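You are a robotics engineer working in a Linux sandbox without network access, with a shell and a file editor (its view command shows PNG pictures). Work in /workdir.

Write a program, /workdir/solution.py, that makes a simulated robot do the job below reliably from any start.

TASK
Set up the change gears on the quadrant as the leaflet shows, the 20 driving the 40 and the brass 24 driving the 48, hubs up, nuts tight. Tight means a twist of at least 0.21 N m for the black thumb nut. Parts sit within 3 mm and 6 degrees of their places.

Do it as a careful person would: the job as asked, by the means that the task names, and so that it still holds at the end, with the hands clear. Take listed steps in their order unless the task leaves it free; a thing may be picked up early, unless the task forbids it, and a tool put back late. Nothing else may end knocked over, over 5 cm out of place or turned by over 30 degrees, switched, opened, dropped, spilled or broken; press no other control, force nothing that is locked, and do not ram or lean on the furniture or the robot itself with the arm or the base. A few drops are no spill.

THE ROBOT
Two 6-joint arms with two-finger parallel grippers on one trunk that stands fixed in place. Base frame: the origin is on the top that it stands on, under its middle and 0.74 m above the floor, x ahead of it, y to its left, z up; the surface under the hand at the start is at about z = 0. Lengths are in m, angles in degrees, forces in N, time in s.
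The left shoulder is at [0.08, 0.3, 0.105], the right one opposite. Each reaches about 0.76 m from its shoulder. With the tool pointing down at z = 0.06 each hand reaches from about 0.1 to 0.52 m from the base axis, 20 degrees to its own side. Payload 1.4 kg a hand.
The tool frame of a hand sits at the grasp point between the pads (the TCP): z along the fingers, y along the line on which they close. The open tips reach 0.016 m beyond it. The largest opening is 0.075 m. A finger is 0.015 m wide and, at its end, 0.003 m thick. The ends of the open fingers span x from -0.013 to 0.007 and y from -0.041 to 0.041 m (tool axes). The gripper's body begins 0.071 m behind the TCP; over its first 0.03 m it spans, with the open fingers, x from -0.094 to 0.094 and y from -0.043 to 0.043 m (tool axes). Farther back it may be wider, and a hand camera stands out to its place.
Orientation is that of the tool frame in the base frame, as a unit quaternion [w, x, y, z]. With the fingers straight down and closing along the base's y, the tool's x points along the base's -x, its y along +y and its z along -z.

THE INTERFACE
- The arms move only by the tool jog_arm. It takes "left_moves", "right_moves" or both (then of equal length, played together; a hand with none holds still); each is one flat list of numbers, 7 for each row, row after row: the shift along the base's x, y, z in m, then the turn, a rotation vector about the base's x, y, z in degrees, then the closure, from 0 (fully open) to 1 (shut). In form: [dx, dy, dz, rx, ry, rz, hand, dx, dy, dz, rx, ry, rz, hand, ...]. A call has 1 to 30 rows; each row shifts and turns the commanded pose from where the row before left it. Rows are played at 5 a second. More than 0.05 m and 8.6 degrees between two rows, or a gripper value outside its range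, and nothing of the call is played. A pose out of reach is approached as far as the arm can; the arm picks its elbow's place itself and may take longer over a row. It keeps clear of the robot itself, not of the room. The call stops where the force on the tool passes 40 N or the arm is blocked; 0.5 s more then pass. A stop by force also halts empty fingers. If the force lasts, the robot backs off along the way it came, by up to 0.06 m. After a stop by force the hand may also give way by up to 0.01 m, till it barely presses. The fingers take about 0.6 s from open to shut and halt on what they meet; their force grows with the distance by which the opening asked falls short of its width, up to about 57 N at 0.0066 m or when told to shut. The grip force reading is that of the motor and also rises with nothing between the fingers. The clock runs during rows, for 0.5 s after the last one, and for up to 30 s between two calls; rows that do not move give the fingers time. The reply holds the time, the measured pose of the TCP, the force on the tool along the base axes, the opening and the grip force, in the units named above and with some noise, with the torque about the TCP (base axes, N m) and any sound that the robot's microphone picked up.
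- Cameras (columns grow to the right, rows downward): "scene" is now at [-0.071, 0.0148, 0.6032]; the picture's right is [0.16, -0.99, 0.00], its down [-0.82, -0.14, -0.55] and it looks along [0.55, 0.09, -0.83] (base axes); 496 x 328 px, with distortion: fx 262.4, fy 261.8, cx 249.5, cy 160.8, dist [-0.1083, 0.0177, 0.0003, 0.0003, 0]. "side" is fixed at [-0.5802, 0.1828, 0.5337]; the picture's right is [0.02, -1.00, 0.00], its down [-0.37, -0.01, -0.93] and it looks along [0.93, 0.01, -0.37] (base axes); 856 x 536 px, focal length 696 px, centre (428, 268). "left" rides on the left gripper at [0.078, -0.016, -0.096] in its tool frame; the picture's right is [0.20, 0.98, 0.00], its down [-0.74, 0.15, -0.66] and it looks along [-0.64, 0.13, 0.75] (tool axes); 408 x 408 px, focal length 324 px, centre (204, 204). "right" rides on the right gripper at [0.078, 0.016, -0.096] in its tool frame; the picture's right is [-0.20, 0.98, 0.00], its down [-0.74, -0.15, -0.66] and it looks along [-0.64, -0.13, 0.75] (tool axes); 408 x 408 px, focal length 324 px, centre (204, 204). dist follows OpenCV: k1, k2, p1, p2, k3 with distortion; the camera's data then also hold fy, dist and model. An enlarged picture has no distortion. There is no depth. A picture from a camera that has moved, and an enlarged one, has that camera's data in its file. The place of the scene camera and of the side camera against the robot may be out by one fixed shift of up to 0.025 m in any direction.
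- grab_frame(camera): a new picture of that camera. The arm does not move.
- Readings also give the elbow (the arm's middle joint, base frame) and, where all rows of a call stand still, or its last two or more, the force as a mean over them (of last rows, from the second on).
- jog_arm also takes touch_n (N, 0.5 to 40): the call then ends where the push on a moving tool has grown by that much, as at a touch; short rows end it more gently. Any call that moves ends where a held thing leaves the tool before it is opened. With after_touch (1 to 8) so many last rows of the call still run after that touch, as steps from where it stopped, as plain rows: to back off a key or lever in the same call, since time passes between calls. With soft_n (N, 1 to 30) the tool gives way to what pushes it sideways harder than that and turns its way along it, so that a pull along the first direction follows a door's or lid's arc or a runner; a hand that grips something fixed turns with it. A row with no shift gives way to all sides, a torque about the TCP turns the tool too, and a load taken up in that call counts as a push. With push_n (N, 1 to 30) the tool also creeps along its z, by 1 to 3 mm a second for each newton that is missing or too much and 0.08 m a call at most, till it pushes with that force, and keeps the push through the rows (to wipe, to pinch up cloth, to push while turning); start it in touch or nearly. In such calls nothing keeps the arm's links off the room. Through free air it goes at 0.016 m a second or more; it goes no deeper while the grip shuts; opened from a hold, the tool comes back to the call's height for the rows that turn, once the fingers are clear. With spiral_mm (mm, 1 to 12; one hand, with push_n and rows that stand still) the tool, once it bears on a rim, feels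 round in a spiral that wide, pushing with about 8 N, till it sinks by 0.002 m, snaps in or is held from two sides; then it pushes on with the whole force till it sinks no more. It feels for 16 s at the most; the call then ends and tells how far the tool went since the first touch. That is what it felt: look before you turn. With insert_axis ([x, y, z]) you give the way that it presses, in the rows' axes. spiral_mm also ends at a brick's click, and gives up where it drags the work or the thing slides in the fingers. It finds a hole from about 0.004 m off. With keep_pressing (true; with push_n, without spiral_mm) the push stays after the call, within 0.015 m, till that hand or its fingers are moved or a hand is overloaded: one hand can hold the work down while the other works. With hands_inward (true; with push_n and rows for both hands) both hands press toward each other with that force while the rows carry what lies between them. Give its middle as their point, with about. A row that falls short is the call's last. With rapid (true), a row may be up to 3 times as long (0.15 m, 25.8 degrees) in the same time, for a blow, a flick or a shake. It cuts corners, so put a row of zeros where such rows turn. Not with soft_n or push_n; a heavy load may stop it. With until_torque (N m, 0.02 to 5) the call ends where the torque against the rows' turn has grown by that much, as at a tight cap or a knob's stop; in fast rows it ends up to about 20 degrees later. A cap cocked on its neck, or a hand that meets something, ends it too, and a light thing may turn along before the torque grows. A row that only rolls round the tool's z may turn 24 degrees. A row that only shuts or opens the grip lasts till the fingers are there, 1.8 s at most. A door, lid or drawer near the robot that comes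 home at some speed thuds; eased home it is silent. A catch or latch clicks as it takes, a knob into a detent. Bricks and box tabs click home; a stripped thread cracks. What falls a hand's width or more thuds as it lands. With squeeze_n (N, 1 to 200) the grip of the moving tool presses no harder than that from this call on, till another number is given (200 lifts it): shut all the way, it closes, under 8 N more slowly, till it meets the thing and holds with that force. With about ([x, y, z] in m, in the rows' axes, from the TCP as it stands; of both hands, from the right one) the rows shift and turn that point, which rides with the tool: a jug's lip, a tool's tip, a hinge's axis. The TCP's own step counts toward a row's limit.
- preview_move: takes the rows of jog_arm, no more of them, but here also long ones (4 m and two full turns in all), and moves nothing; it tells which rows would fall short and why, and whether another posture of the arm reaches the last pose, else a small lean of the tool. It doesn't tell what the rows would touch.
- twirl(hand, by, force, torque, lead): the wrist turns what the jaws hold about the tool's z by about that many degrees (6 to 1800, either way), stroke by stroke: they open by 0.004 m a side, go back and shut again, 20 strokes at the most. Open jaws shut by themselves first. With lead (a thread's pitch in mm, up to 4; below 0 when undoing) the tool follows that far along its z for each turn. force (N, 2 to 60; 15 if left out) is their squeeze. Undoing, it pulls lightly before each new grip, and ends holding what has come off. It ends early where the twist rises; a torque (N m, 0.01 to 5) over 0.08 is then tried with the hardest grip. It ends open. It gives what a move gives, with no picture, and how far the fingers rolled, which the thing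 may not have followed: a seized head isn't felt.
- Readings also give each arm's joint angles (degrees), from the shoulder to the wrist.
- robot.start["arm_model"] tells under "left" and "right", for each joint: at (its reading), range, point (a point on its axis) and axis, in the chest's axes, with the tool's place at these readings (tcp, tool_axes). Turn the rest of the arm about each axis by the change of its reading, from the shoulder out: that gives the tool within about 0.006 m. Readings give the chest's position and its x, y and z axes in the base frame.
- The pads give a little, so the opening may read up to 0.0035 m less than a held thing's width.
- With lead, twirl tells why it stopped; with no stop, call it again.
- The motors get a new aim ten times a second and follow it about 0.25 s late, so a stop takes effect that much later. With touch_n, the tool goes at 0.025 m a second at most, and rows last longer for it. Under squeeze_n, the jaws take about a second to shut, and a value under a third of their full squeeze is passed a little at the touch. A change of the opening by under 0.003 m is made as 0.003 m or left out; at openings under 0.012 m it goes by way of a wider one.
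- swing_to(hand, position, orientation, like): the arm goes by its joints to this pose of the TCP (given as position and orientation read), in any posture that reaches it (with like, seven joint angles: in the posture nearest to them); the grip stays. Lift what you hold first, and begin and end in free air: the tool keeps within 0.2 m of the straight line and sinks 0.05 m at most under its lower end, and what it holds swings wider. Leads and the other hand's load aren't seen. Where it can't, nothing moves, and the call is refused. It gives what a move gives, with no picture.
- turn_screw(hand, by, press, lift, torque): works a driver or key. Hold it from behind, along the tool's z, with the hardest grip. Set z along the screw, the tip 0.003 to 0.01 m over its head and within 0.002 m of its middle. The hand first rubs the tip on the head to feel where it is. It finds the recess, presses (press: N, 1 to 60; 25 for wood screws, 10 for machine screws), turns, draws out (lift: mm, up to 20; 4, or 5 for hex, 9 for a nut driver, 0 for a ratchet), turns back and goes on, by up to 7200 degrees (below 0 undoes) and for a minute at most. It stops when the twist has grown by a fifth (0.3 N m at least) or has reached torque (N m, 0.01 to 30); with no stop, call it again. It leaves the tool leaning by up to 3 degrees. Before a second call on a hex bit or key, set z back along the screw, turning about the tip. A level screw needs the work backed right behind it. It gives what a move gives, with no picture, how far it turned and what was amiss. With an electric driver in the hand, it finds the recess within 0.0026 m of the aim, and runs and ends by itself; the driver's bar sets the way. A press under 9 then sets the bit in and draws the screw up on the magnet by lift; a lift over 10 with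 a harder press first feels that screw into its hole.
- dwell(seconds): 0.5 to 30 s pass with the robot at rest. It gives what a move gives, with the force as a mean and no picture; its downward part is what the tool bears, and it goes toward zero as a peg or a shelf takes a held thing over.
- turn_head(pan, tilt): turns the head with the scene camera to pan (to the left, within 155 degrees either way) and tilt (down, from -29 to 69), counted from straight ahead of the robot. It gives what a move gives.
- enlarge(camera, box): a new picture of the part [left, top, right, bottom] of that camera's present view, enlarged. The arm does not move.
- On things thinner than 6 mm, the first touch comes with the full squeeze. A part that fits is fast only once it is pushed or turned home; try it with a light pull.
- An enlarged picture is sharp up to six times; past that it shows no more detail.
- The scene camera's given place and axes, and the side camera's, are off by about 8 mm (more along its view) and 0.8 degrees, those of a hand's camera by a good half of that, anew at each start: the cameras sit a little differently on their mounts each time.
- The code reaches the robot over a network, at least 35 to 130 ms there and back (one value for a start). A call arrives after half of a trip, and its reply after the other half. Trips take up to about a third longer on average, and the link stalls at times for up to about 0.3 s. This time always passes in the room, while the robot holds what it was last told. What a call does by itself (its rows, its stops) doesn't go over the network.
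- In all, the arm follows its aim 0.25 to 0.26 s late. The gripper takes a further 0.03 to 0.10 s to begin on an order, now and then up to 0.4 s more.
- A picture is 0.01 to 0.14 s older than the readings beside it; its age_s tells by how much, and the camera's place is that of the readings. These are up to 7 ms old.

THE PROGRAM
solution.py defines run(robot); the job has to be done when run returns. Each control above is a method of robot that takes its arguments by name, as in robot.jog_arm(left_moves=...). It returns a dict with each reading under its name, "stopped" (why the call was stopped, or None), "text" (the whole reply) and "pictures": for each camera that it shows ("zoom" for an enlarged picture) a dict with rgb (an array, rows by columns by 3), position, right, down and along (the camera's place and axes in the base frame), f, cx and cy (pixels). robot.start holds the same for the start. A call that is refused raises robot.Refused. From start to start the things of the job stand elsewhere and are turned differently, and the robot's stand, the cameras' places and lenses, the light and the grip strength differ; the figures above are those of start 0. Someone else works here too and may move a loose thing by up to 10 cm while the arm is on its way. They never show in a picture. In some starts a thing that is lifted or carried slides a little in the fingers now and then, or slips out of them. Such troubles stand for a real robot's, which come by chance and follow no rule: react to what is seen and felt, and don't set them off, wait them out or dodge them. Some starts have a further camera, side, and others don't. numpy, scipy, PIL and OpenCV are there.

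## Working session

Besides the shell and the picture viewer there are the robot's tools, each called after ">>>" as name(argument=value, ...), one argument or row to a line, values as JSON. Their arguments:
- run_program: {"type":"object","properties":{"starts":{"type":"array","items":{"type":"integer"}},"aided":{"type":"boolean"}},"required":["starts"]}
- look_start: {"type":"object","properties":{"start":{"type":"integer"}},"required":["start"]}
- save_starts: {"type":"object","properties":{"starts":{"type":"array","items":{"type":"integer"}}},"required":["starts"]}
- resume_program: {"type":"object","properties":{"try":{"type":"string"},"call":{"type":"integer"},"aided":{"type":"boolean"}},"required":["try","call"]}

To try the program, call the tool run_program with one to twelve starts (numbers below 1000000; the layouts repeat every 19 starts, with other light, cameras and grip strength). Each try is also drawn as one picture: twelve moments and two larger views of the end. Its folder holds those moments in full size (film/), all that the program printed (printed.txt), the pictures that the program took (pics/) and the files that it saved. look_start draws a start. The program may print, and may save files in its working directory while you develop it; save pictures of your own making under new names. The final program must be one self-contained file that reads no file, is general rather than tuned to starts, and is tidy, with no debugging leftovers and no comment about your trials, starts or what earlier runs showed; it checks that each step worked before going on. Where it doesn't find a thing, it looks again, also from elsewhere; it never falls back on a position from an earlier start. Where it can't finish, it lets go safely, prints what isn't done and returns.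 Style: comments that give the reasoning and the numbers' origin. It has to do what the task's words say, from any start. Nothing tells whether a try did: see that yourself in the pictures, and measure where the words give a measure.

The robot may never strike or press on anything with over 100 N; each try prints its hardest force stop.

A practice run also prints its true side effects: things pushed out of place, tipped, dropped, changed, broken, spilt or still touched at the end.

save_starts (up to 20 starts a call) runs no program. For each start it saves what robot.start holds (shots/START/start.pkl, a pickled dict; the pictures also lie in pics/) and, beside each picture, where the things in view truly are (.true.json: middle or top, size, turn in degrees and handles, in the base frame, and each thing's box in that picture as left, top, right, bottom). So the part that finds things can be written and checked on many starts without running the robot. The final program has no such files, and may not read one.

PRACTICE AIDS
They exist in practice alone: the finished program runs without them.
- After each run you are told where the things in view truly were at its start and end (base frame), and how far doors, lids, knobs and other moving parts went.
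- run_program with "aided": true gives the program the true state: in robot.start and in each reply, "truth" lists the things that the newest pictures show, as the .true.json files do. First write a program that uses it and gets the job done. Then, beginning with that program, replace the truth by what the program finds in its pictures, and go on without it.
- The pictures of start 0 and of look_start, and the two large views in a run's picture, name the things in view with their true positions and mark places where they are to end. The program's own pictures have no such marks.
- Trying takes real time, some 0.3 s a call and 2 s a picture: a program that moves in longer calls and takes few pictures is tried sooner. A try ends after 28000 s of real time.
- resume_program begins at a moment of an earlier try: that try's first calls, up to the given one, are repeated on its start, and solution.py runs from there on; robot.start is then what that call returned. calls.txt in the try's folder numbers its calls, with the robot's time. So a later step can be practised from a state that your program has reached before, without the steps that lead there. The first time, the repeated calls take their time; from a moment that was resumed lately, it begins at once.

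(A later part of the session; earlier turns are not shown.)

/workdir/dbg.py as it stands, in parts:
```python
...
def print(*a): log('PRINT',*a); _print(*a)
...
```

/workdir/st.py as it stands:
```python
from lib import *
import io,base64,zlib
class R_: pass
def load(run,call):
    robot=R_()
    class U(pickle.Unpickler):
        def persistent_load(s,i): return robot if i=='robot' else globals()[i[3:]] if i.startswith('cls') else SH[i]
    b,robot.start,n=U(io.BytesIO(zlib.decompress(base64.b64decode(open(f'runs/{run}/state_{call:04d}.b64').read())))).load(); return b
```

```bash
cd /workdir && sed -n 1,260p src/h_job.py
```

```text
# ---------------------------------------------------------------------------
# The job
# ---------------------------------------------------------------------------

# The leaflet's steps 2 to 8. Stud A is 60 mm from the middle stud B (20 + 40 teeth), and C 72 mm (24 + 48).
STEPS = ([(BUSH, stud) for stud in "ABC"]
         + [(GEAR_20, "A"), (SPACER, "C"), (GEAR_40, "B"), (SPACER, "A"), (GEAR_24, "B"), (GEAR_48, "C")]
         + [(WASHER, stud) for stud in "ABC"] + [(NUT, stud) for stud in "ABC"])
SEATS = [0.0, 4.0, 24.0, 44.0, 49.0]  # heights above the collar, from the bush up to the nut
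DRIVERS = {GEAR_40: GEAR_20, GEAR_48: GEAR_24}
SEATED = 2.5  # a picture gives a part's height to about 1 mm
THREAD_PITCH = 1.25  # M8
TIGHT = 0.21  # N m
NUT_OPENING = 46.0  # leaves 9 mm on either side while the hand swings back round a nut
ATTEMPTS = 10


class Job(Hands):

    def __init__(self, robot):
        super().__init__(robot)
        self.done = 0  # how many of the steps are finished
        self.keys_seen = set()  # the studs on which the bush's key has been measured
        self.idle_twists = []  # what the wrist's friction alone reads as, from strokes on a free nut

    def stud_pose(self, stud, height, yaw):
        return upright(apply(self.quadrant, STUDS[stud]) + UP * height, yaw)

    def finished(self):
        """The assembly as it will be."""
        return quadrant_things(self.quadrant) + [
            Thing(shape, self.stud_pose(stud, SEATS[level], 0))
            for stud in STUDS for level, shape in enumerate(shape for shape, at in STEPS if at == stud)]

    def key(self, shape, stud):
        """The yaw that the part needs on the stud, or None if any will do."""
        if shape is BUSH:  # its key has to face the robot, or the hand's camera could not measure it later
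            return self.left.heading(apply(self.quadrant, STUDS[stud])) + np.pi
        return None if shape in (WASHER, NUT) else yaw_of(self.stacks[stud][0].T)

    def neighbours(self, stud):
        """The obstacles for work on a stud: everything but itself and its parts."""
        own = apply(self.quadrant, STUDS[stud])
        return self.obstacles(self.left, [t for t in self.assembly() if t.shape is not PLATE and apart(t.place, own) < 5])

    def sweep(self, grip, stud, height):
        """A nut's yaws along the widest clockwise stroke that the hand can make when it holds it like grip."""
        arm, hand, obstacles = self.left, inv(grip), self.neighbours(stud)
        place = self.stud_pose(stud, height, 0)[:3, 3]
        yaws = arm.heading(place) - np.arctan2(-hand[0, 1], hand[1, 1]) + np.arange(91, -92, -7) * DEG
        costs = [self.awkwardness(arm, [upright(place, yaw) @ hand], obstacles, NUT_OPENING) for yaw in yaws]
        return yaws[largest_patch(np.isfinite(costs))]

    def seating(self, held, stud):
        """The cost and the yaw of the best way to put the held part on the stud."""
        arm, key = self.left, self.key(held.shape, stud)
        if held.shape is NUT:  # far from the middle of the pads, a nut rolls out of them when it is turned
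            yaws = self.sweep(held.T, stud, HOVER)
            return (6 - len(yaws) / 4.5, yaws[0]) if len(yaws) > 12 and abs(lean(held.T)) < 21 * DEG else (np.inf, 0.0)
        obstacles, options = self.neighbours(stud), []
        leeway = 180 if key is None or not held.turned else 75 if held.shape is BUSH else 0
        for turn in np.arange(-leeway, leeway + 1, 15) * DEG:
            yaw = (key or 0.0) + turn
            poses = [self.stud_pose(stud, z, yaw) @ inv(held.T) for z in (SEATS[len(self.stacks[stud])], HOVER)]
            cost = self.awkwardness(arm, poses, obstacles, held.shape.width + 12)
            options.append((cost + turn ** 2 * held.turned, yaw))
        return min(options)

    def plan(self, part, stud, inertia=0.0):
        """The arm and the grasp for the part, and whether it can go on the stud from that grasp.

        inertia is the cost of turning the hand by a radian from where it is.
        """
        def grasps_of(arm):
            return sorted([(cost + inertia * np.linalg.norm(offset(arm.tool(), T)[3:]), T)
                           for cost, T in self.grasps(arm, part)], key=lambda pair: pair[0])

        grasps = grasps_of(self.left)
        best = (np.inf, None)
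        for cost, T in grasps:
            if stud and not part.fallen and cost < best[0] and 0 < lean(inv(T) @ part.T) < 27 * DEG:
                cost += self.seating(Thing(part.shape, inv(T) @ part.T, part.turned), stud)[0]
                best = min(best, (cost, T), key=lambda pair: pair[0])
        if best[0] < (np.inf if part.relays > 1 else 9 + inertia):
            return self.left, best[1], True
        options = [(cost, self.left, T) for cost, T in grasps[:1]]
        if not options or options[0][0] > 7 + inertia:
            options += [(cost + 3, self.right, T) for cost, T in grasps_of(self.right)[:1]]
        return (*min(options, key=lambda option: option[0], default=(0, None, None))[1:], False)

    def pick(self, part, stud):
        """Picks the part up, for the stud if it can. Returns the arm, and whether it could."""
        arm, T, direct = self.plan(part, stud)
        if arm is None:
            self.drag(part)
            arm, T, direct = self.plan(part, stud)
        if arm is None:
            raise Trouble(f"the {part.shape.name} is still out of reach")
        if arm is self.right:
            self.park(self.left)
            if not arm.calibrated:
                self.calibrate(arm)
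        keyed = stud and self.key(part.shape, stud) is not None
        try:
            for looks in range(5):
                arm.set_fingers(opening_for(part, T))
                self.approach(arm, part, drawn_back(T, LIFT))
                if keyed and looks == 0 and not part.fallen and (direct or part.shape is BUSH):
                    self.find_key(arm, part)
                    stud = stud if part.turned else None
                T, direct = self.vetted_plan(arm, part, stud, 1 + 2 * looks)
                miss = offset(arm.tool(), drawn_back(T, LIFT))
                if np.linalg.norm(miss[:3]) < 20 and np.linalg.norm(miss[3:]) < 13 * DEG:
                    self.take(arm, part, T, self.loose)
                    return arm, direct and (part.turned or not keyed)
            raise Trouble(f"no steady grasp was found for the {part.shape.name}")
        except Trouble:
            self.bad_grasps.append((arm, T, 2.0))
            raise

    def vetted_plan(self, arm, part, stud, inertia):
        """The plan for an arm that is over the part, among the grasps that the robot's guard allows."""
        while True:
            planned, T, direct = self.plan(part, stud, inertia)
            if planned is not arm:
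                raise Trouble(f"the {part.shape.name} needs the other hand")
            if not arm.guarded(drawn_back(T, LIFT), T):
                return T, direct
            self.bad_grasps.append((arm, T, np.inf))

    def find_key(self, arm, part):
        """Looks from other sides until the key or keyway is known."""
        turns = np.radians([105, -105, 60, -60, 0] if part.shape is BUSH else [60, -60, 0, 105, -105])
        for post in self.lookouts(arm, part, turns):
            if not part.turned:
                self.travel(arm, post)
                self.examine(arm, part)

    def relay(self, arm, part, key=None):
        """Stands the held part nearer and turned towards key; or turned round, if its own key was not seen."""
        if key is not None and not part.turned:
            key = yaw_of(part.T) + np.pi
        self.put_down(arm, key).relays = part.relays + 1
        if arm is self.right:
            self.park(arm)

    def fetch(self, shape, stud):
        """Ends with such a part in the left hand, held so that it can go on the stud."""
        while True:
            parts = [part for part in self.loose if part.shape is shape]
            if not parts:
                raise Trouble(f"no {shape.name} was found")
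            part = min(parts, key=lambda part: (not part.fallen, -part.relays, apart(part.place, self.quadrant[:3, 3])))
            if part.relays > 6:
                raise Trouble(f"the {shape.name} cannot be turned the right way")
            arm, direct = self.pick(part, stud)
            if direct:
                return
            self.relay(arm, part, self.key(shape, stud))

    # -- looking at the assembly --------------------------------------------

    def inspect(self, stud):
        """Measures the stud's key and its last part.

        Returns by how much that part is above its seat, or None if it is not on the stud.
        """
        arm, stack = self.left, self.stacks[stud]
        bush, part, seat = stack[0], stack[-1], SEATS[len(stack) - 1]
        arm.set_fingers(FULL_OPENING)
        # The camera is behind the hand, so it faces the key when the hand points the opposite way.
        facing = wrap(yaw_of(bush.T) + np.pi - arm.heading(bush.place)) if len(stack) < 3 else 0.0
        turns = sorted(np.arange(-105, 106, 35) * DEG, key=lambda turn: abs(wrap(turn - facing)) + 0.3 * abs(turn))
        excess, clear_views = None, 0
        for heights in ([part.place[2] - COLLAR_Z], np.arange(seat, STUD_TOP, 10)):
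            guesses = [Thing(part.shape, self.stud_pose(stud, height, yaw_of(part.T))) for height in heights]
            for turn in turns[:1] + turns[2::2] + turns[1::2]:
                view = self.close_up(stud, turn, guesses)
                if view is None:
                    continue
                clear_views += 1
                others = [thing for thing in self.assembly() if thing is not part]
                fit = max([locate_part(view, guess, (0.6, 0.6, 5, 0.01, 0.01, 0.02), others) for guess in guesses],
                          key=lambda fit: fit.share)
                if fit.share > 0.3 and fit.T[2, 3] > COLLAR_Z + seat - 4:  # it cannot be below its seat
                    excess = fit.T[2, 3] - COLLAR_Z - seat
                    yaw = yaw_of((fit if part.shape.teeth else part).T)
                    part.T = self.stud_pose(stud, seat + excess * (excess > SEATED), yaw)
                    part.turned = bool(part.shape.teeth)
                    if len(stack) > 2 or self.measure_key(view, stud):
                        return excess
            if excess is not None:  # the key was not seen, so it is taken to be where it last was
                return excess
        if clear_views < 4:
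            raise Trouble(f"stud {stud} could not be made out")
        return None

    def close_up(self, stud, turn, guesses):
        """An enlarged view of the stud and the guesses for its last part, trued up on the rest of the assembly."""
        arm, stack = self.left, self.stacks[stud]
        post = next(self.viewpoints(arm, stack[0].place + 28 * UP, 205, [turn], (20, 12, 30), 12), None)
        if post is None:
            return None
        self.travel(arm, post)
        view, T, fit = self.sight_assembly(arm, 3, 0.7 * DEG, stud, guesses, without=stack[-1])
        if fit.share < ASSEMBLY_SHARE:
            return None
        arm.true_up(view, fit.T, T)
        return arm.look(np.vstack([around(thing, 5) for thing in (stack[0], *guesses)]))

    def measure_key(self, view, stud):
        """Returns whether the view shows the key of the stud's bush."""
        bush, *rest = self.stacks[stud]
        others = [thing for thing in self.assembly() if thing is not bush]
        fit = locate_part(view, bush, (0.5, 0.5, 0.5, 0.005, 0.005, 0.02), others)
        yaw = key_yaw(view, Thing(BUSH, fit.seeming), rest)
        if yaw is not None:
            bush.T = upright(bush.place, yaw)
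            self.keys_seen.add(stud)
        return yaw is not None

    def share_in_view(self, arm, T):
        """How much of the assembly the camera would see past the held part with the tool at T."""
        view = View(self.robot.start["pictures"][arm.side], T @ arm.mount())
        view.cover([apply(T, hull) for hull in arm.finger_hulls()] + arm.in_hand(T).hulls())
        return view.shows(view.pixels(visible_edges(self.assembly(), view.eye)[:, :3])).mean()

    def take_aim(self, arm, stud, T):
        """Brings the tool to T, and trues the arm up on the stud while it bears its load."""
        obstacles = self.obstacles(arm)
        stops = [T]
        if self.share_in_view(arm, T) < 0.3:  # a large gear hides the quadrant, so it stops beside it first
            beside = [moved(T, np.cross(T[:3, 1], UP) * x + T[:3, 1] * y) for x in (0, -40, 40) for y in (-110, -80, 80, 110)]
            beside = [P for P in beside if self.awkwardness(arm, [P], obstacles, arm.opening, arm.held) < 5]
            stops = sorted(beside, key=lambda P: -self.share_in_view(arm, P))[:1] + stops
        doubts, seen = (3.5, 0.8 * DEG), False
        arm.trim = np.eye(4)
        for stop in stops:
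            self.travel(arm, stop)
            arm.settle(stop, 3, 2)
            self.check_grip(arm)
            view, frame, fit = self.sight_assembly(arm, *doubts, stud, [arm.in_hand()])
            if fit.share > ASSEMBLY_SHARE:
                arm.true_up(view, fit.T, frame)
                doubts, seen = (1.0, 0.2 * DEG), True
        if not seen:
            raise Trouble(f"stud {stud} was not seen from the hand")

    # -- mounting -----------------------------------------------------------

    def meshing_yaw(self, shape, stud, yaw):
        """The yaw nearest to the given one at which a gap of the gear faces a tooth of its driver."""
        driver = next(thing for thing in self.assembly() if thing.shape is DRIVERS[shape])
        line = np.arctan2(*(self.stud_pose(stud, 0, 0)[:3, 3] - driver.place)[1::-1])
        phase = driver.shape.teeth * (yaw_of(driver.T) - line) + shape.teeth * (yaw - line - np.pi) - np.pi
        return yaw - wrap(phase) / shape.teeth

    def held_height(self):
        return self.left.in_hand().place[2] - COLLAR_Z
```

```bash
cd /workdir && sed -n 260,510p src/h_job.py; cat dbg.py exp10.py
```

```text
    def hover(self, stud):
        """Brings the held part to 5 mm above where it meets the stud. Returns its yaw."""
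        arm = self.left
        cost, yaw = self.seating(arm.held, stud)
        if cost < np.inf:
            self.take_aim(arm, stud, self.stud_pose(stud, HOVER, yaw) @ inv(arm.held.T))
        if cost == np.inf or self.seating(arm.held, stud)[0] == np.inf:
            raise Trouble(f"the {arm.held.shape.name} sits too badly in the hand")
        # Washers and nuts first meet the thread, the other parts the shoulder or the bush's top.
        for level in [STUD_TOP] if arm.held.shape in (WASHER, NUT) else [STUD_TOP, SHOULDER_Z]:
            T = self.stud_pose(stud, level + 5, yaw) @ inv(arm.held.T)
            arm.line_to(T, pace=6)
            arm.settle(T, 1.0, 4)
        return yaw

    def mount(self, stud):
        """Slides the held part down the stud, and lets go when it is home."""
        arm, stack = self.left, self.stacks[stud]
        shape, seat = arm.held.shape, SEATS[len(stack)]
        keyed = self.key(shape, stud) is not None

        def slide_to(level):
            # The finger tips stand out below a washer, so that it falls the last few millimetres.
            for attempt in range(10):
                if attempt:
                    arm.wiggle(arm.in_hand().place, min(0.7 + 0.3 * attempt, 3), (1.5 + 1.5 * attempt) * DEG * keyed)
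                arm.press_down(self.held_height() - level + 1)
                if self.held_height() < level + (4.5 if shape is WASHER else 1.8):
                    return
            raise Trouble(f"the {shape.name} sticks on stud {stud}")

        yaw = self.hover(stud)
        if shape in DRIVERS:
            slide_to(seat + TEETH_TOP + 2.5)
            arm.turn_about(arm.in_hand().place, self.meshing_yaw(shape, stud, yaw) - yaw)
        slide_to(seat)
        stack.append(Thing(shape, self.stud_pose(stud, seat, yaw_of(arm.in_hand().T)), bool(shape.teeth)))
        self.let_go(arm, max(15, STUD_TOP + 8 - seat - shape.grip_z))

    def take_off(self, stud):
        """Lifts the stud's last part off again."""
        arm, part = self.left, self.stacks[stud][-1]
        grasps = self.grasps(arm, part)
        if not grasps:
            raise Trouble(f"the hand cannot get at the {part.shape.name} on stud {stud}")
        part.turned = False
        if part.shape is BUSH:
            self.keys_seen.discard(stud)
        self.travel(arm, lifted(grasps[0][1], LIFT))
        self.take(arm, part, grasps[0][1], self.stacks[stud])

    # -- the nuts -----------------------------------------------------------

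    def stroke(self, grip, stud, height, yaws, **options):
        """Turns the hand about the stud through the yaws. Returns the height to which that takes a nut."""
        arm = self.left
        heights = np.maximum(height + THREAD_PITCH * (yaws - yaws[0]) / (2 * np.pi), SEATS[-1])
        arm.play([arm.posture(self.stud_pose(stud, z, yaw) @ inv(grip)) for z, yaw in zip(heights[1:], yaws[1:])], **options)
        if not arm.reply["stopped"]:
            self.idle_twists.append(arm.twist())
        return heights[-1]

    def start_nut(self, stud):
        """Sets the held nut on the thread and turns it, and lets go when a light pull shows that it has caught."""
        arm = self.left
        for _ in range(3):
            self.hover(stud)
            # On the thread the nut stands 3.5 mm below the stud's top. If it rests on the top, turning helps it in.
            for radius in (1.5, 2.5, 3.5):
                arm.press_down(12)
                if self.held_height() < STUD_TOP - 1:
                    break
                arm.wiggle(arm.in_hand().place, radius, 0)
            # Aiming 2 mm low keeps the nut bearing on the thread.
            self.stroke(arm.held.T, stud, self.held_height() - 2, self.sweep(arm.held.T, stud, HOVER))
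            caught = self.held_height()
            # 15 mm take up the arm's slack and pull with about 5 N.
            arm.line_to(above(arm.tool(), 15), pace=4)
            if self.held_height() < caught + 3 and arm.grips():
                self.stacks[stud].append(Thing(NUT, self.stud_pose(stud, caught, 0)))
                arm.held = None
                arm.line_to(above(arm.tool(), -10), pace=4)
                arm.set_fingers(NUT_OPENING)
                arm.line_to(above(arm.tool(), 25))
                return
            arm.line_to(above(arm.tool(), HOVER - self.held_height()), pace=6)
        raise Trouble(f"the nut does not take the thread of stud {stud}")

    def screw_down(self, stud):
        """Runs the stud's nut down stroke by stroke, and tightens it."""
        arm, nut = self.left, self.stacks[stud][-1]
        height = max(nut.place[2] - COLLAR_Z, SEATS[-1])
        grips = [inv(grasp_pose(Thing(NUT, np.eye(4)), 0, pitch)) for pitch in GRASP_PITCHES[:2]]
        grip, yaws = max([(grip, self.sweep(grip, stud, height + 2)) for grip in grips], key=lambda pair: len(pair[1]))

        def tool_at(yaw):
            return self.stud_pose(stud, height, yaw) @ inv(grip)

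        def regrip(yaw):
            arm.set_fingers(NUT_OPENING)
            now = yaws.mean() + wrap(yaw_of(arm.tool() @ grip) - yaws.mean())
            arm.play([arm.posture(tool_at(a)) for a in np.linspace(now, yaw, 2 + int(abs(yaw - now) / 0.26))[1:]], rapid=True)
            arm.settle(tool_at(yaw), 1.5, 2)
            if not arm.shut_on(NUT.width, 200):
                raise Trouble(f"the fingers missed the nut on stud {stud}")

        arm.set_fingers(NUT_OPENING)
        self.travel(arm, above(tool_at(yaws[0]), 22))
        arm.settle(above(tool_at(yaws[0]), 22), 1.5, 2)
        arm.line_to(tool_at(yaws[0]), pace=6)
        # The thread is about six turns long. The strokes go on for up to ten.
        for _ in range(int(10 * 2 * np.pi / np.ptp(yaws))):
            regrip(yaws[0])
            height = self.stroke(grip, stud, height, yaws, until_torque=0.15)
            nut.T = self.stud_pose(stud, height, 0)
            if arm.reply["stopped"]:
                regrip(yaws.mean() + 25 * DEG)
                if self.tighten(nut):
                    arm.set_fingers(NUT_OPENING)
                    arm.line_to(above(arm.tool(), 25))
                    return
        raise Trouble(f"the nut on stud {stud} does not get tight")

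    def tighten(self, nut):
        """Turns on in small steps while reading the twist. Returns whether the nut is tight."""
        arm, friction, best = self.left, np.median(self.idle_twists), 0.0
        # A seated nut takes about 0.1 N m more with each step, and the fingers slip near 0.55 N m.
        for _ in range(12):
            arm.turn_about(nut.place, -4 * DEG)
            twists = [arm.twist()]
            for _ in range(2):
                arm.read(self.robot.dwell(seconds=0.5))
                twists.append(arm.twist())
            best = max(best, np.mean(twists) - friction)
            if best > 1.6 * TIGHT:
                break
        # The mean of three readings is good to about 0.03 N m.
        return best > TIGHT + 0.06

    # -- the whole job ------------------------------------------------------

    def clear_way(self, shape):
        """Moves parts away that the hand could not get at once the large gears are on."""
        for part in list(self.loose):
            if part.shape in STOCK and part.shape not in (shape, GEAR_32) and apart(part.place, self.quadrant[:3, 3]) < 200:
                now, later = ([cost for cost, _ in self.grasps(self.left, part, also)] for also in ([], self.finished()))
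                if now and min(later, default=np.inf) > max(6, now[0] + 2):
                    self.relay(self.pick(part, None)[0], part)

    def step(self, shape, stud, level):
        """Puts one part on. It takes up from wherever an earlier attempt has ended."""
        if len(self.stacks[stud]) == level:
            if shape in DRIVERS:
                self.clear_way(shape)
            if level in (1, 2):  # a bush spins freely, so it may have been turned since
                self.inspect(stud)
            self.fetch(shape, stud)
            (self.start_nut if shape is NUT else self.mount)(stud)
        excess = self.inspect(stud)
        if shape is NUT and excess is not None:
            self.screw_down(stud)
            excess = self.inspect(stud)
        if excess is None:
            self.drops.append(self.stacks[stud].pop())
            raise Trouble(f"the {shape.name} is not on stud {stud}")
        if excess > SEATED or stud not in self.keys_seen:
            if shape is not NUT:
                self.take_off(stud)
            raise Trouble(f"the {shape.name} did not sit right on stud {stud}")

    def free_hand(self, arm):
        """Gets a hand up and empty, whatever it was doing."""
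        if arm.held:
            arm.set_fingers(0)
            if not arm.grips():
                # It may have turned between the fingers; but over a stud, they may have shut on what is under it.
                arm.width, arm.held.fallen = arm.opening, True
                if arm.opening < 4 or self.stud_under(arm.tool()[:3, 3]):
                    self.drops.append(arm.in_hand())
                    arm.held = None
        if not arm.held:
            arm.set_fingers(min(FULL_OPENING, max(arm.opening, SPACER.width) + 14))
        T = arm.tool()
        rise = (COLLAR_Z + HOVER if self.stud_under(T[:3, 3]) else LIFT - 10) - (arm.in_hand().bottom if arm.held else T[2, 3] - 20)
        if rise > 0:
            arm.line_to(lifted(T, rise), pace=6)
        if arm.held:
            self.put_down(arm)

    def stud_under(self, place):
        return next((stud for stud in STUDS if apart(place, apply(self.quadrant, STUDS[stud])) < 20), None)

    def recover(self):
        """Frees the hands, and finds every part again."""
        (shape, stud), earlier = STEPS[self.done], len(self.drops)
        self.free_hand(self.left)
        if self.right.sights:
            self.free_hand(self.right)
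            self.park(self.right)
        if not self.left.calibrated or not self.missing():
            return
        hints = self.survey(HEAD_TURNS[0])
        # A part that fell while it was over its stud may have stayed on it. The step then checks that.
        for drop in self.drops[earlier:]:
            if drop.shape is shape and shape in self.missing() and self.stud_under(drop.place) == stud:
                self.stacks[stud].append(Thing(shape, self.stud_pose(stud, SEATS[len(self.stacks[stud])], yaw_of(drop.T))))
        self.search_bench([np.r_[drop.place[:2], 20] for drop in self.drops[-1:] if drop.shape in self.missing()] + hints)

    def insist(self, action, *arguments):
        for attempt in range(ATTEMPTS):
            try:
                if attempt:
                    self.recover()
                return action(*arguments)
            except (Trouble, self.robot.Refused) as trouble:
                print(f"Trouble: {trouble}")
        raise Trouble(f"{ATTEMPTS} attempts at one step failed")

    def work(self):
        self.get_bearings()
        self.insist(self.calibrate, self.left)
        self.insist(self.search_bench)
        for shape, stud in STEPS:
            self.insist(self.step, shape, stud, len(self.stacks[stud]))
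            self.done += 1

    def withdraw(self):
        for arm in (self.left, self.right):
            if arm.sights:
                self.free_hand(arm)
                self.park(arm)


def run(robot):
    job = Job(robot)
    for action in (job.work, job.withdraw):
        try:
            action()
        except (Trouble, robot.Refused) as trouble:
            print(f"Stopped: {trouble}")
    left = [f"{shape.name} on stud {stud}" for shape, stud in STEPS[job.done:]]
    print("Not done: " + ", ".join(left) if left else "The change gears are set up and the nuts are tight.")


# ======== development wrapper ========
import time as _time, pickle as _pickle, traceback as _tb
_N=[0]; _R=[None]; _CALLS=[0]
def _r(v,n=1): return np.round(np.asarray(v,float),n).tolist()
def _o(A,B): return _r(offset(A,B)*[1,1,1,57.3,57.3,57.3])
_LOG=open('log.txt','w')
_print=print
def log(*a): _print('[%d]'%_CALLS[0],*a,file=_LOG,flush=True)
class _Robot:
    def __init__(s,r): s._r=r; s.start=r.start; s.Refused=r.Refused; s.truth={}
    def __getattr__(s,n):
        f=getattr(s._r,n)
        def g(**k):
            _CALLS[0]+=1; r=f(**k)
            if r.get('stopped'): log('STOPPED',n,r['stopped'])
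            if 'truth' in r: s.truth=r['truth']
            t=r.get('text','')
            for l in t.split('\n'):
                if 'sound' in l.lower() or 'hear' in l.lower(): log('TEXT',l[:200])
            return r
        return g
def _draw(v,things,tag):
    im=(255*(v.rgb[:,:,::-1]/255.)**.6).astype(np.uint8); k=2 if im.shape[1]<600 else 1
    im[cv2.morphologyEx(v.covered,cv2.MORPH_GRADIENT,np.ones((2,2)))>0]=(255,0,255)
    im=cv2.resize(im,None,fx=k,fy=k,interpolation=cv2.INTER_CUBIC)
    if things:
        u,n=v.project(visible_edges(things,v.eye,v.others))
        for p in u[v.shows(u)]: cv2.circle(im,tuple((((p+.5)*k-.5)*16).astype(int)),12,(255,255,0),-1,cv2.LINE_AA,4)
    _N[0]+=1; cv2.imwrite('v%03d_%s.jpg'%(_N[0],tag),im,[1,85]); return _N[0]
_VIEWS=[]
_locate=locate
def locate(view,things,T,sigma,turns=(0.0,)):
    t0=_time.time(); f=_locate(view,things,T,sigma,turns); name=things[0].shape.name.split()[0]
    n=_draw(view,[Thing(t.shape,f.seeming@inv(T)@t.T,t.turned) for t in things],name) if name!='fingers' else 0
    if KEEP and view.rgb.shape[1]<600: _VIEWS.append((n,_CALLS[0],view.rgb,view.f,view.centre,view.T.copy(),view.covered,[(t.shape.name,t.T,t.turned) for t in things],T,sigma,f.seeming))
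    log('  v%d'%n,name,'share %.2f'%f.share,_o(T,f.T),'sd',_r(np.sqrt(np.diag(f.covariance))*[1,1,1,57,57,57]),'rng %.1f'%(np.linalg.norm(f.seeming[:3,3]-view.eye)-np.linalg.norm(f.T[:3,3]-view.eye)),'%.1fs'%(_time.time()-t0))
    return f
def _wrap(cls,name,after=None,before=None):
    f=getattr(cls,name)
    def g(s,*a,**k):
        if before: log(name,before(s,*a,**k))
        try: r=f(s,*a,**k)
        except Trouble as e: log(name,'TROUBLE',e); raise
        if after: log(name,'->',after(s,r,*a,**k))
        return r
    setattr(cls,name,g)
def _stock(s,r,view,afresh=True):
    _draw(view,s.loose,'stock'); return [(t.shape.name[:3]+'*'*t.fallen,*_r(t.place[:2],0)) for t in s.loose]
_wrap(Bench,'take_stock',_stock)
_wrap(Bench,'calibrate',lambda s,r,arm:(arm.side,_r(arm.errors[:6]/DEG),_r(arm.errors[6:12]),_r(arm.errors[12:]/DEG,2),'resid',[_o(seen,inv(arm.tool(q)@arm.mount())@T) for q,T,seen,w in arm.sights if q is not None]))
KEEP=False

_wrap(Job,'plan',lambda s,r,part,stud,*a:None if r[0] is None else (part.shape.name,_r(part.place),round(yaw_of(part.T)/DEG),part.turned,r[0].side,'direct',r[2],'q',_r(r[0].posture(r[1])/DEG,0),'pitch',round(np.arccos(-r[1][2,2])/DEG),'lean',round(lean(inv(r[1])@part.T)/DEG)))
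_wrap(Job,'take',lambda s,r,arm,part,T,st:('opening',round(arm.opening,1),'held',_r(arm.held.place),'tilt',round(np.arccos(-arm.held.T[2,2])/DEG,1)))
_wrap(Job,'inspect',lambda s,r,stud,*a:(stud,r and round(float(r),1),[round(yaw_of(t.T)/DEG,1) for t in s.stacks[stud]]))
_wrap(Job,'put_down',lambda s,r,*a:(_r(r.place),round(yaw_of(r.T)/DEG),'tilt',_tilt(r.T),r.fallen))
_wrap(Job,'mount',lambda s,r,stud:'done',lambda s,stud:(s.left.held.shape.name,stud))
_wrap(Job,'take_aim',lambda s,r,arm,stud,T:(_o(s.stud_pose(stud,44,0),arm.trim@s.stud_pose(stud,44,0)),'q',_r(arm.q/DEG,0)))
_wrap(Arm,'wiggle',lambda s,r,*a:(_r(s.in_hand().place),s.reply[s.side+'_ft_force']))
_wrap(Arm,'press_down',lambda s,r,d:('depth %.1f left %.1f'%(d,r),_r(s.in_hand().place) if s.held else _r(s.tool()[:3,3]),s.reply[s.side+'_ft_force']))
_key_yaw=key_yaw
def key_yaw(view,thing,others=(),**k):
    y=_key_yaw(view,thing,others,**k); yaws=yaw_of(thing.T)+np.linspace(0,2*np.pi,thing.shape.teeth or 240,endpoint=False); sc=key_scores(view,thing,others,yaws); b=yaws[sc.argmax()]
    log('  key',None if y is None else round(wrap(y)/DEG,1),'best %.0f %.2f rival %.2f az %.0f'%(wrap(b)/DEG,sc.max(),sc[np.abs(wrap(yaws-b))>25*DEG].max(),wrap(b-np.arctan2(*(view.eye-thing.place)[1::-1]))/DEG)); return y

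def _tilt(T): return round(np.arccos(np.clip(T[2,2],-1,1))/DEG)
def _true(s,shape):
    return [(_r(1000*np.array(t['centre']),0),t.get('tilt')) for t in getattr(s.robot,'truth',None) or [] if {'bush':'bush','spacer':'spacer','nut':'nut','washer':'washer'}.get(shape.name,'tooth') in t['name'] and (t.get('tilt',0)>3 or 0.026<t['centre'][2])]
_wrap(Job,'measure_fallen',lambda s,r,arm,part,*a:(r,part.shape.name,_r(part.middle,0),'tilt',_tilt(part.T),'bottom',_r(part.bottom,0),part.fallen,'true',_true(s,part.shape)))
_wrap(Job,'survey',lambda s,r,turn:(turn,_r(r,0)))
_wrap(Job,'examine',lambda s,r,arm,part:('trim',_r(apply(arm.trim,part.place)-part.place)))
import io as _io, base64 as _b64, zlib as _zl
_SH={s.name:s for s in list(globals().values()) if isinstance(s,Shape)}
class _P(_pickle.Pickler):
    def persistent_id(s,o):
        if isinstance(o,Shape): return o.name
        if isinstance(o,_Robot): return 'robot'
        if isinstance(o,type) and o.__name__ in('Job','Arm','Thing'): return 'cls'+o.__name__
def checkpoint(b):
    f=_io.BytesIO()
    for a in (b.left,b.right): a.reply={k:v for k,v in a.reply.items() if k!='pictures'}
    st=dict(b.robot.start); st['pictures']={k:dict(v,rgb=np.zeros_like(v['rgb'])) for k,v in st['pictures'].items()}
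    _P(f).dump((b,st,_CALLS[0])); open('state_%04d.b64'%_CALLS[0],'wb').write(_b64.b64encode(_zl.compress(f.getvalue())))
def restore(robot,text):
    class U(_pickle.Unpickler):
        def persistent_load(s,i): return robot if i=='robot' else globals()[i[3:]] if i.startswith('cls') else _SH[i]
    b,robot.start,_CALLS[0]=U(_io.BytesIO(_zl.decompress(_b64.b64decode(text)))).load()
    if not hasattr(b,'bad_grasps'):
        b.bad_grasps=[]; b.keys_seen={s for s in STUDS if b.stacks[s]}; b.left.calibrated=True; b.right.calibrated=False; b.left.expected_errors=np.zeros(15); b.right.errors=b.right.expected_errors=np.r_[np.zeros(6),b.left.errors[6:9],np.zeros(6)]
    if not hasattr(b,'drops'):
        b.drops=[]; b.left.width=b.right.width=0
        for t in b.movables()+b.furniture+b.assembly(): t.fallen=False
    return b
STATE=None
_wrap(Arm,'guarded',lambda s,r,*a:r)
_grips=Arm.grips
def grips(s):
    r=_grips(s)
    if not r: log('NOGRIP',s.width,s.opening,'at',_r(s.tool()[:3,3]))
    return r
Arm.grips=grips
_wrap(Job,'drag',lambda s,r,part:(_r(part.place),_r(s.left.q/DEG,0)))

_wrap(Job,'start_nut',lambda s,r,stud:round(s.stacks[stud][-1].place[2]-COLLAR_Z,1),lambda s,stud:stud)
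_wrap(Job,'stroke',lambda s,r,grip,stud,*a,**k:(round(r,1),_r((s.left.tool()@grip)[:3,3]-s.stud_pose(stud,0,0)[:3,3]),s.left.twist(),s.left.reply['left_finger_force']))
_wrap(Job,'tighten',lambda s,r,nut:(r,s.left.twist(),'friction',_r(np.median(s.idle_twists),2)))
_wrap(Job,'free_hand',lambda s,r,arm:arm.side,lambda s,arm:(arm.side,_r(arm.tool()[:3,3]),arm.held and arm.held.shape.name,arm.opening))
_wrap(Job,'relay',None,lambda s,arm,part,*a:(arm.side,part.shape.name))
_cg=Job.check_grip
def check_grip(s,arm):
    a=arm.held.T.copy(); _cg(s,arm); o=offset(a,arm.held.T)*[1,1,1,57.3,57.3,57.3]
    if np.abs(o).max()>2.5: log('SLID',arm.held.shape.name,_r(o))
Job.check_grip=check_grip
_step=Job.step
def step(s,shape,stud,level):
    log('=====',shape.name,stud,'t',s.left.reply.get('time_s')); checkpoint(s); _step(s,shape,stud,level)
Job.step=step
def print(*a): log('PRINT',*a); _print(*a)
_run=run
def run(robot):
    robot=_Robot(robot)
    try:
        if not STATE: return _run(robot)
        b=restore(robot,STATE)
        for shape,stud in STEPS[b.done:]:
            b.insist(b.step,shape,stud,[x for x in STEPS[:b.done] if x[1]==stud].__len__()); b.done+=1
        b.withdraw()
    except Exception: log(_tb.format_exc()); _print(_tb.format_exc()[-200:])
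# injected slips
_rng=np.random.default_rng(); _due=[None]; _slipped={}
_take=Job.take
def take(s,arm,part,T,stock):
    n=_slipped.get(s.done,0); p=0 if n>1 else (0.15 if part.shape.teeth>30 else 0.55)/(1+3*n)
    _due[0]=[_rng.uniform(3,26),None,s] if _rng.random()<p else None
    _take(s,arm,part,T,stock)
Job.take=take
_play=Arm.play
def play(s,postures,**k):
    d=_due[0]
    if d and s.held and not k and s.closure==1:
        now=s.reply['time_s']
        if d[1] is None: d[1]=0
        n=int((d[0]-d[1])/0.2); d[1]+=0.2*len(postures)+0.6
        if n<len(postures):
            _due[0]=None; _slipped[d[2].done]=_slipped.get(d[2].done,0)+1
            postures=list(postures); postures+=[postures[-1]]*3; n=max(n,0)
            m=s.moves(postures[:n+3]); rows=np.reshape(m[s.side+'_moves'],(-1,7))[:30]; rows[n:,6]=1-(s.width+7)/75
            s.read(s.robot.jog_arm(**{s.side+'_moves':rows.ravel().tolist()}))
            s.closure=float(rows[-1,6]); _play(s,[s.q]*3)
            log('INJECT',s.held.shape.name,_r(s.in_hand().place,0),'quadrant',_r(apply(inv(d[2].quadrant),s.in_hand().place),0))
            raise Trouble('injected slip')
    _play(s,postures,**k)
Arm.play=play
```

```bash
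cd /workdir && cat lg.sh mont.py t30.py ed.py; ls runs/025_start189 | head; W=200 ./lg.sh 025_start189 1650 1662; python3 - <<'E'
import json,glob
for t in json.load(open(glob.glob('shots/0/**/*scene*.true.json',recursive=True)[0])):
    if 'strip' in str(t) or 'washer' in str(t): print(t)
E
```

```text
#!/bin/bash
# lg.sh run from_call to_call
awk -v a=$2 -v b=${3:-99999} '{n=substr($1,2)+0; if($1!~/^\[/ || (n>=a&&n<=b)) print}' /workdir/runs/$1/log.txt | sed 's/ sd \[[^]]*\]//; s/np.float64(\([^)]*\))/\1/g; s/\.0\([],]\)/\1/g; s/, /,/g; s/ [0-9.]*s$//; s/'"'"'//g' | cut -c1-${W:-150}
import sys, cv2, numpy as np
def mont(files, out, cols, scale=1.0, labels=None):
    ims=[cv2.imread(f) if isinstance(f,str) else f for f in files]
    ims=[cv2.resize(i,None,fx=scale,fy=scale,interpolation=cv2.INTER_CUBIC if scale>1 else cv2.INTER_AREA) for i in ims]
    h=max(i.shape[0] for i in ims); w=max(i.shape[1] for i in ims)
    rows=(len(ims)+cols-1)//cols
    M=np.zeros((rows*h,cols*w,3),np.uint8)
    for k,i in enumerate(ims):
        r,c=divmod(k,cols); M[r*h:r*h+i.shape[0],c*w:c*w+i.shape[1]]=i
        l=labels[k] if labels else (files[k][-28:] if isinstance(files[k],str) else str(k))
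        cv2.putText(M,str(l),(c*w+3,r*h+13),0,0.42,(0,255,255),1)
    cv2.imwrite(out,M)
if __name__=='__main__':
    mont(sys.argv[4:],sys.argv[1],int(sys.argv[2]),float(sys.argv[3]))
from st import *
def ld(r,c):
    b=load(r,c); b.drops=[]; b.left.width=28
    for t in b.movables()+b.furniture+b.assembly(): t.fallen=False
    return b
if __name__=='__main__':
    b=ld('022_start154',41); arm=b.left
    p=Thing(NUT,upright((310,1,0))@resting(NUT,(0,np.pi,0))); p.fallen=True; b.loose=[p]
    ob=b.surroundings(arm,p); best={}
    for c,T in b.ways_to_grip(arm,p):
        l=round(lean(inv(T)@p.T)/DEG); a=[b.awkwardness(arm,[P],ob,42) for P in (T,lifted(T,25),lifted(T,LIFT),drawn_back(T,LIFT))]
        if l not in best or max(a)<max(best[l][1]): best[l]=(round(c,1),np.round(a,1).tolist(),T[2,3].round(1))
    for l in best: print(l,best[l])
def sub(p,*pairs):
    s=open(p).read()
    for a,b in pairs:
        assert s.count(a)==1,(p,a,s.count(a))
        s=s.replace(a,b)
    open(p,'w').write(s)
def between(p,a,b,new):
    s=open(p).read(); i=s.index(a); j=s.index(b,i) if b else len(s)
    open(p,'w').write(s[:i]+new+s[j:])
calls.txt
film
film.png
log.txt
pics
printed.txt
solution.py
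state_0048.b64
state_0088.b64
state_0147.b64
[1656]   v356 nut share 0.44 [1.6,-2.2,3.7,-1.4,0.4,0] rng -0.6
[1656]   v357 nut share 0.29 [-0.6,1.4,1.5,-3.8,-2,-0] rng -0.8
[1656]   v358 nut share 0.27 [0.1,0.4,-0.8,2.6,2.7,0] rng 0.2
[1656]   v359 nut share 0.23 [-1.2,1.5,0.7,0.2,4.1,-0.3] rng -0.6
[1656]   v360 nut share 0.20 [0.3,1.7,0.4,5.7,-1.1,-1.2] rng -0.3
[1656]   v361 nut share 0.18 [1.7,0,1.9,-5.8,-8.4,3.2] rng -0.4
[1656]   v362 nut share 0.18 [0.1,-0.4,-0.2,-3.8,-3,-1] rng 0.1
[1656] measure_fallen -> (True,nut,[254,-52,9],tilt,0,bottom,0,False,true,[([385,228,93],0),([332,198,93],0),([259,-29,9],180)])
[1656] examine -> (trim,[0,0,-3.7])
[1656] plan -> (nut,[254,-51.6,0],0,False,left,direct,True,q,[-59,28,92,51,2,1],pitch,8,lean,8)
[1657] guarded -> False
```

```bash
cd /workdir && python3 mont.py my/m.png 4 0.45 runs/025_start189/v35[6-9]_nut.jpg runs/025_start189/v36[0-2]_nut.jpg; find shots/0 -name '*.true.json' | head -3; python3 - <<'E'
import json,glob
f=[f for f in glob.glob('/workdir/shots/0/**/*.true.json',recursive=True) if 'scene' in f][0]
d=json.load(open(f))
d=d if isinstance(d,list) else d.get('things',d)
for t in d:
    if 'strip' in str(t) or 'washer' in str(t): print(t)
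E
grep -n "measure_fallen\|examine\|TROUBLE" runs/025_start189/log.txt | grep -n -B1 "not where" | cut -c1-220 | head -20
```

```text
shots/0/pics/000_side.true.json
shots/0/pics/000_scene.true.json
shots/0/pics/000_right.true.json
{'name': 'gear washer', 'centre': [0.242, -0.023, 0.023], 'size': [0.028, 0.028, 0.005], 'yaw': -142.0, 'tilt': 0, 'foot_top_z': [0.02, 0.025], 'box': [285, 185, 297, 195]}
{'name': 'gear washer', 'centre': [0.204, -0.053, 0.023], 'size': [0.028, 0.028, 0.005], 'yaw': -142.0, 'tilt': 0, 'foot_top_z': [0.02, 0.025], 'box': [296, 200, 309, 211]}
{'name': 'gear washer', 'centre': [0.167, -0.083, 0.023], 'size': [0.028, 0.028, 0.005], 'yaw': -142.0, 'tilt': 0, 'foot_top_z': [0.02, 0.025], 'box': [308, 217, 321, 229]}
{'name': 'peg strip', 'centre': [0.204, -0.053, 0.012], 'size': [0.14, 0.044, 0.024], 'yaw': -142.0, 'tilt': 0, 'foot_top_z': [0.0, 0.024], 'box': [278, 182, 327, 239]}
12-106:[208] measure_fallen -> (False, 'bush', [478.0, 411.0, 22.0], 'tilt', 0, 'bottom', 0.0, True, 'true', [([333.0, 198.0, 56.0], 0), ([384.0, 228.0, 56.0], 0)])
13:108:[209] examine TROUBLE the bush is not where it was
--
28-286:[507] measure_fallen -> (False, 'spacer', [324.0, 59.0, 10.0], 'tilt', 0, 'bottom', 0.0, True, 'true', [([293.0, 138.0, 48.0], 0), ([324.0, 81.0, 16.0], 23)])
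29:288:[508] examine TROUBLE the spacer is not where it was
30-308:[542] measure_fallen -> (False, 'spacer', [324.0, 59.0, 10.0], 'tilt', 0, 'bottom', 0.0, True, 'true', [([293.0, 138.0, 48.0], 0), ([324.0, 81.0, 16.0], 23)])
31:310:[543] examine TROUBLE the spacer is not where it was
--
46-524:[968] measure_fallen -> (False, 'nut', [465.0, 199.0, 9.0], 'tilt', 0, 'bottom', 0.0, True, 'true', [([464.0, 222.0, 14.0], 90)])
47:526:[969] examine TROUBLE the nut is not where it was
48-541:[976] measure_fallen -> (False, 'nut', [466.0, 200.0, 9.0], 'tilt', 0, 'bottom', 0.0, True, 'true', [([464.0, 222.0, 14.0], 90)])
49:543:[977] examine TROUBLE the nut is not where it was
--
58-618:[1078] measure_fallen -> (False, 'nut', [556.0, 336.0, 9.0], 'tilt', 0, 'bottom', 0.0, True, 'true', [([551.0, 353.0, 14.0], 90)])
59:620:[1079] examine TROUBLE the nut is not where it was
60-635:[1086] measure_fallen -> (False, 'nut', [554.0, 334.0, 9.0], 'tilt', 0, 'bottom', 0.0, True, 'true', [([551.0, 353.0, 14.0], 90)])
61:637:[1087] examine TROUBLE the nut is not where it was
62-652:[1094] measure_fallen -> (False, 'nut', [553.0, 338.0, 9.0], 'tilt', 0, 'bottom', 0.0, True, 'true', [([551.0, 353.0, 14.0], 90)])
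63:654:[1095] examine TROUBLE the nut is not where it was
64-669:[1102] measure_fallen -> (False, 'nut', [554.0, 332.0, 9.0], 'tilt', 0, 'bottom', 0.0, True, 'true', [([551.0, 353.0, 14.0], 90)])
```

View /workdir/my/m.png

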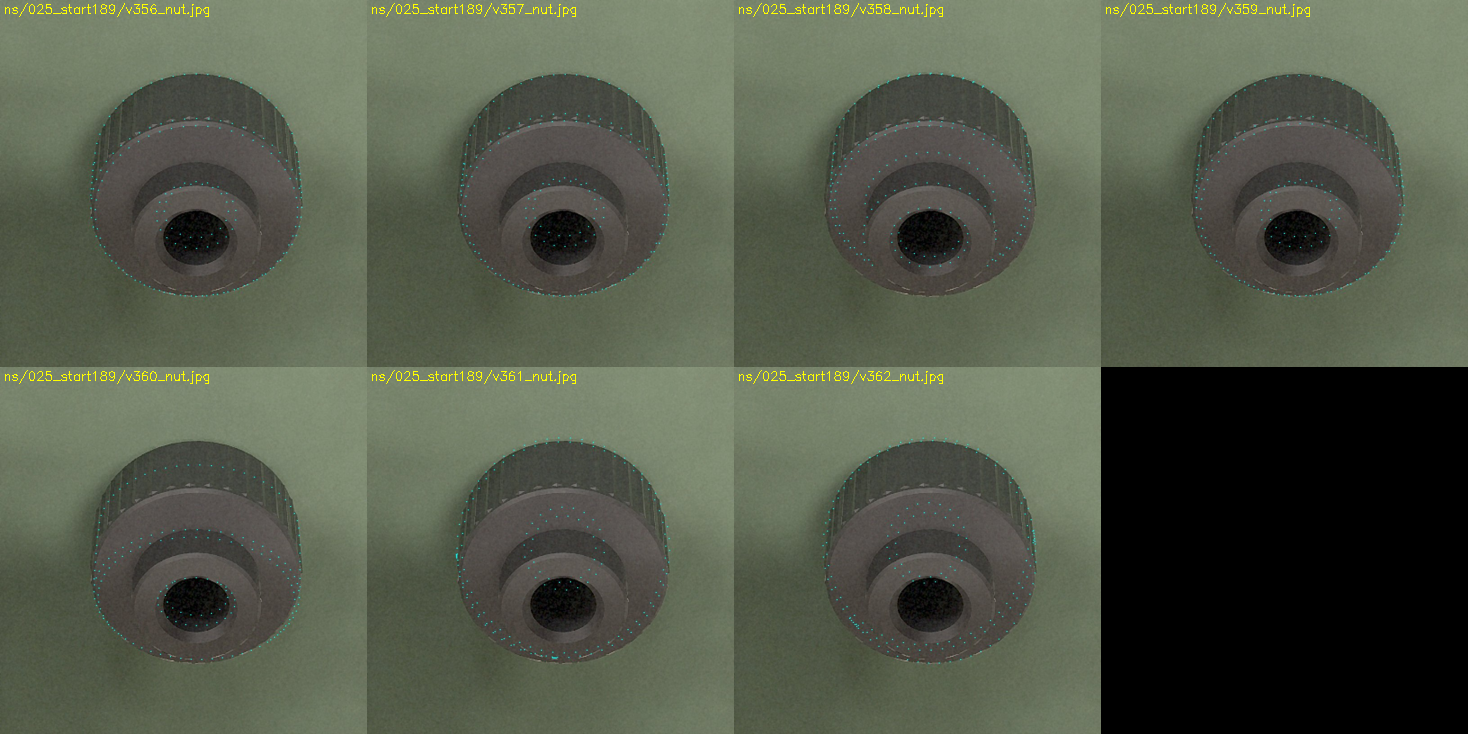

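```bash
cd /workdir && W=170 ./lg.sh 025_start189 955 978 | grep -v "share" ; sed -n '966,969p;1076,1079p' runs/025_start189/calls.txt | cut -c1-120; ls runs/025_start189/pics | awk -F_ '$1>=960&&$1<=980 || $1>=1070&&$1<=1082' | head -30; ls runs/025_start189/*stock* | tail -22
```

```text
[959] take_stock -> [(nut,244,-313.0),(32-,653,287.0),(nut,117,207.0)]
[959] survey -> ((12,57),[[244,-313,9],[467,198,9],[-67,-23,9]])
[964] take_stock -> [(nut,244,-313.0),(32-,653,287.0),(nut,117,207.0),(nut*,465,199.0)]
[964] ===== nut A t 1841.6
[964] plan -> (nut,[465.3,198.9,0],0,False,left,direct,False,q,[-11,35,82,55,5,21],pitch,8,lean,8)
[968] measure_fallen -> (False,nut,[465,199,9],tilt,0,bottom,0,True,true,[([464,222,14],90)])
[969] take_stock -> [(nut,244,-313.0),(32-,653,287.0),(nut,117,207.0),(nut*,466,200.0)]
[969] examine TROUBLE the nut is not where it was
[969] PRINT Trouble: the nut is not where it was
[969] free_hand (left,[454.8,203.7,82.8],None,41.6)
[970] free_hand -> left
[970] free_hand (right,[270.9,-291.2,251.5],None,71.4)
[971] free_hand -> right
[972] ===== nut A t 1858.2
[972] plan -> (nut,[465.7,199.7,0],0,False,left,direct,False,q,[-9,35,82,55,-2,-26],pitch,8,lean,8)
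[976] measure_fallen -> (False,nut,[466,200,9],tilt,0,bottom,0,True,true,[([464,222,14],90)])
[977] take_stock -> [(nut,244,-313.0),(32-,653,287.0),(nut,117,207.0),(nut*,466,206.0)]
[977] examine TROUBLE the nut is not where it was
[977] PRINT Trouble: the nut is not where it was
[977] free_hand (left,[457.1,195.6,82.9],None,41.6)
[978] free_hand -> left
[978] free_hand (right,[271.6,-291.3,251.6],None,75.0)
966 1847.6 s jog_arm
967 1847.7 s grab_frame
968 1847.9 s enlarge
969 1856.3 s grab_frame
1076 2077.9 s jog_arm
1077 2078.0 s grab_frame
1078 2078.2 s enlarge
1079 2086.9 s grab_frame
960_zoom.json
960_zoom.png
961_zoom.json
961_zoom.png
962_zoom.json
962_zoom.png
963_zoom.json
963_zoom.png
964_zoom.json
964_zoom.png
965_zoom.json
965_zoom.png
966_zoom.json
966_zoom.png
967_zoom.json
967_zoom.png
968_zoom.json
968_zoom.png
969_zoom.json
969_zoom.png
970_zoom.json
970_zoom.png
971_zoom.json
971_zoom.png
972_zoom.json
972_zoom.png
973_zoom.json
973_zoom.png
974_zoom.json
974_zoom.png
runs/025_start189/v034_stock.jpg
runs/025_start189/v035_stock.jpg
runs/025_start189/v092_stock.jpg
runs/025_start189/v103_stock.jpg
runs/025_start189/v104_stock.jpg
runs/025_start189/v115_stock.jpg
runs/025_start189/v116_stock.jpg
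runs/025_start189/v187_stock.jpg
runs/025_start189/v191_stock.jpg
runs/025_start189/v192_stock.jpg
runs/025_start189/v200_stock.jpg
runs/025_start189/v208_stock.jpg
runs/025_start189/v235_stock.jpg
runs/025_start189/v243_stock.jpg
runs/025_start189/v251_stock.jpg
runs/025_start189/v259_stock.jpg
runs/025_start189/v267_stock.jpg
runs/025_start189/v290_stock.jpg
runs/025_start189/v355_stock.jpg
runs/025_start189/v424_stock.jpg
runs/025_start189/v456_stock.jpg
runs/025_start189/v457_stock.jpg
```

```bash
cd /workdir && W=170 ./lg.sh 025_start189 968 968 | grep share; W=170 ./lg.sh 025_start189 1078 1078 | grep share; python3 mont.py my/m.png 7 0.27 runs/025_start189/v19[3-9]_nut.jpg runs/025_start189/v23[6-9]_nut.jpg runs/025_start189/v24[0-2]_nut.jpg; cat t28.py
```

```text
[968]   v193 nut share 0.15 [0.8,2.5,-1.8,1.4,-6.1,0] rng 0.5
[968]   v194 nut share 0.15 [0.4,1.8,-1.5,4.2,-7.5,-0] rng 0.4
[968]   v195 nut share 0.40 [-1.5,-0.1,2.8,-4.3,-0.8,0.9] rng -1.0
[968]   v196 nut share 0.14 [0.8,2,-0.6,4.4,-3.5,2.9] rng 0.2
[968]   v197 nut share 0.14 [0.6,0.8,-0.1,-0.4,-5.9,0.4] rng 0.1
[968]   v198 nut share 0.15 [-1.1,-0.6,-1.2,2.2,-4.5,1.9] rng 0.2
[968]   v199 nut share 0.15 [1.3,2.2,-1.2,10.3,-6.1,7.1] rng 0.5
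[1078]   v236 nut share 0.14 [-4.1,0.2,-6.8,8.4,3.6,0] rng 1.1
[1078]   v237 nut share 0.12 [-2.7,-4.6,-4.6,-4.8,0.9,-0] rng 0.6
[1078]   v238 nut share 0.39 [-0.5,-0.8,1.7,-4.3,-0.7,-0.6] rng -0.5
[1078]   v239 nut share 0.39 [-1.6,0.2,0.5,2.3,0.3,3.8] rng -0.4
[1078]   v240 nut share 0.17 [-0.7,0.5,-1.3,1.8,0.3,2.8] rng 0.3
[1078]   v241 nut share 0.14 [-0.1,0.1,-2.1,0.5,3.9,1.5] rng 0.5
[1078]   v242 nut share 0.14 [0,0.7,0.2,5.4,-8.8,-6.4] rng -0.0
import pickle,numpy as np,collections
R=pickle.load(open('/workdir/my/fall2.pkl','rb'))
print(collections.Counter((r[2],any(o['ok'] for o in r[4])) for r in R))
rate=dict(share=lambda o:o['share']+.5*o['fill'],st=lambda o:o['st']+.25*o['fill'],st0=lambda o:o['st'],both=lambda o:o['share']+o['st']+.5*o['fill'],both2=lambda o:o['share']+2*o['st']+.5*o['fill'])
for nm,f in rate.items():
  for pw in (0,1):
    def best(r,base):
        c=[o for o in r[4] if o['bottom']>-12 and o['vis']>0.5]
        return max(c,key=lambda o:(f(o)-base)*o['n']**pw,default=None)
    good=np.array([f(o) for r in R for o in r[4] if o['ok']]); base=0.6*np.median(good)
    B=[(r,best(r,base)) for r in R]; B=[(r,o) for r,o in B if o]
    g=np.array([f(o) for r,o in B if o['ok']]); s=''
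    for pc in (3,10,20):
        th=np.percentile(g,pc); s+=' | th %.2f ok %d wrongpose %d other %d none %d'%(th,(g>th).sum(),*[sum(f(o)>th and not o['ok'] and r[2]==k for r,o in B) for k in ('true','other','none')])
    print(nm,pw,s)
f=rate['both']
for r in R:
    c=[o for o in r[4] if o['bottom']>-12 and o['vis']>0.5]
    if c:
        o=max(c,key=lambda o:(f(o)-.8)*o['n'])
        if not o['ok'] and f(o)>1.05: print(r[0],r[1][:4],r[2],'%.2f %.2f %.2f n%d t%d b%d'%(o['share'],o['st'],o['fill'],o['n'],o['tilt'],o['bottom']),o['shade'],end=' | ')
```

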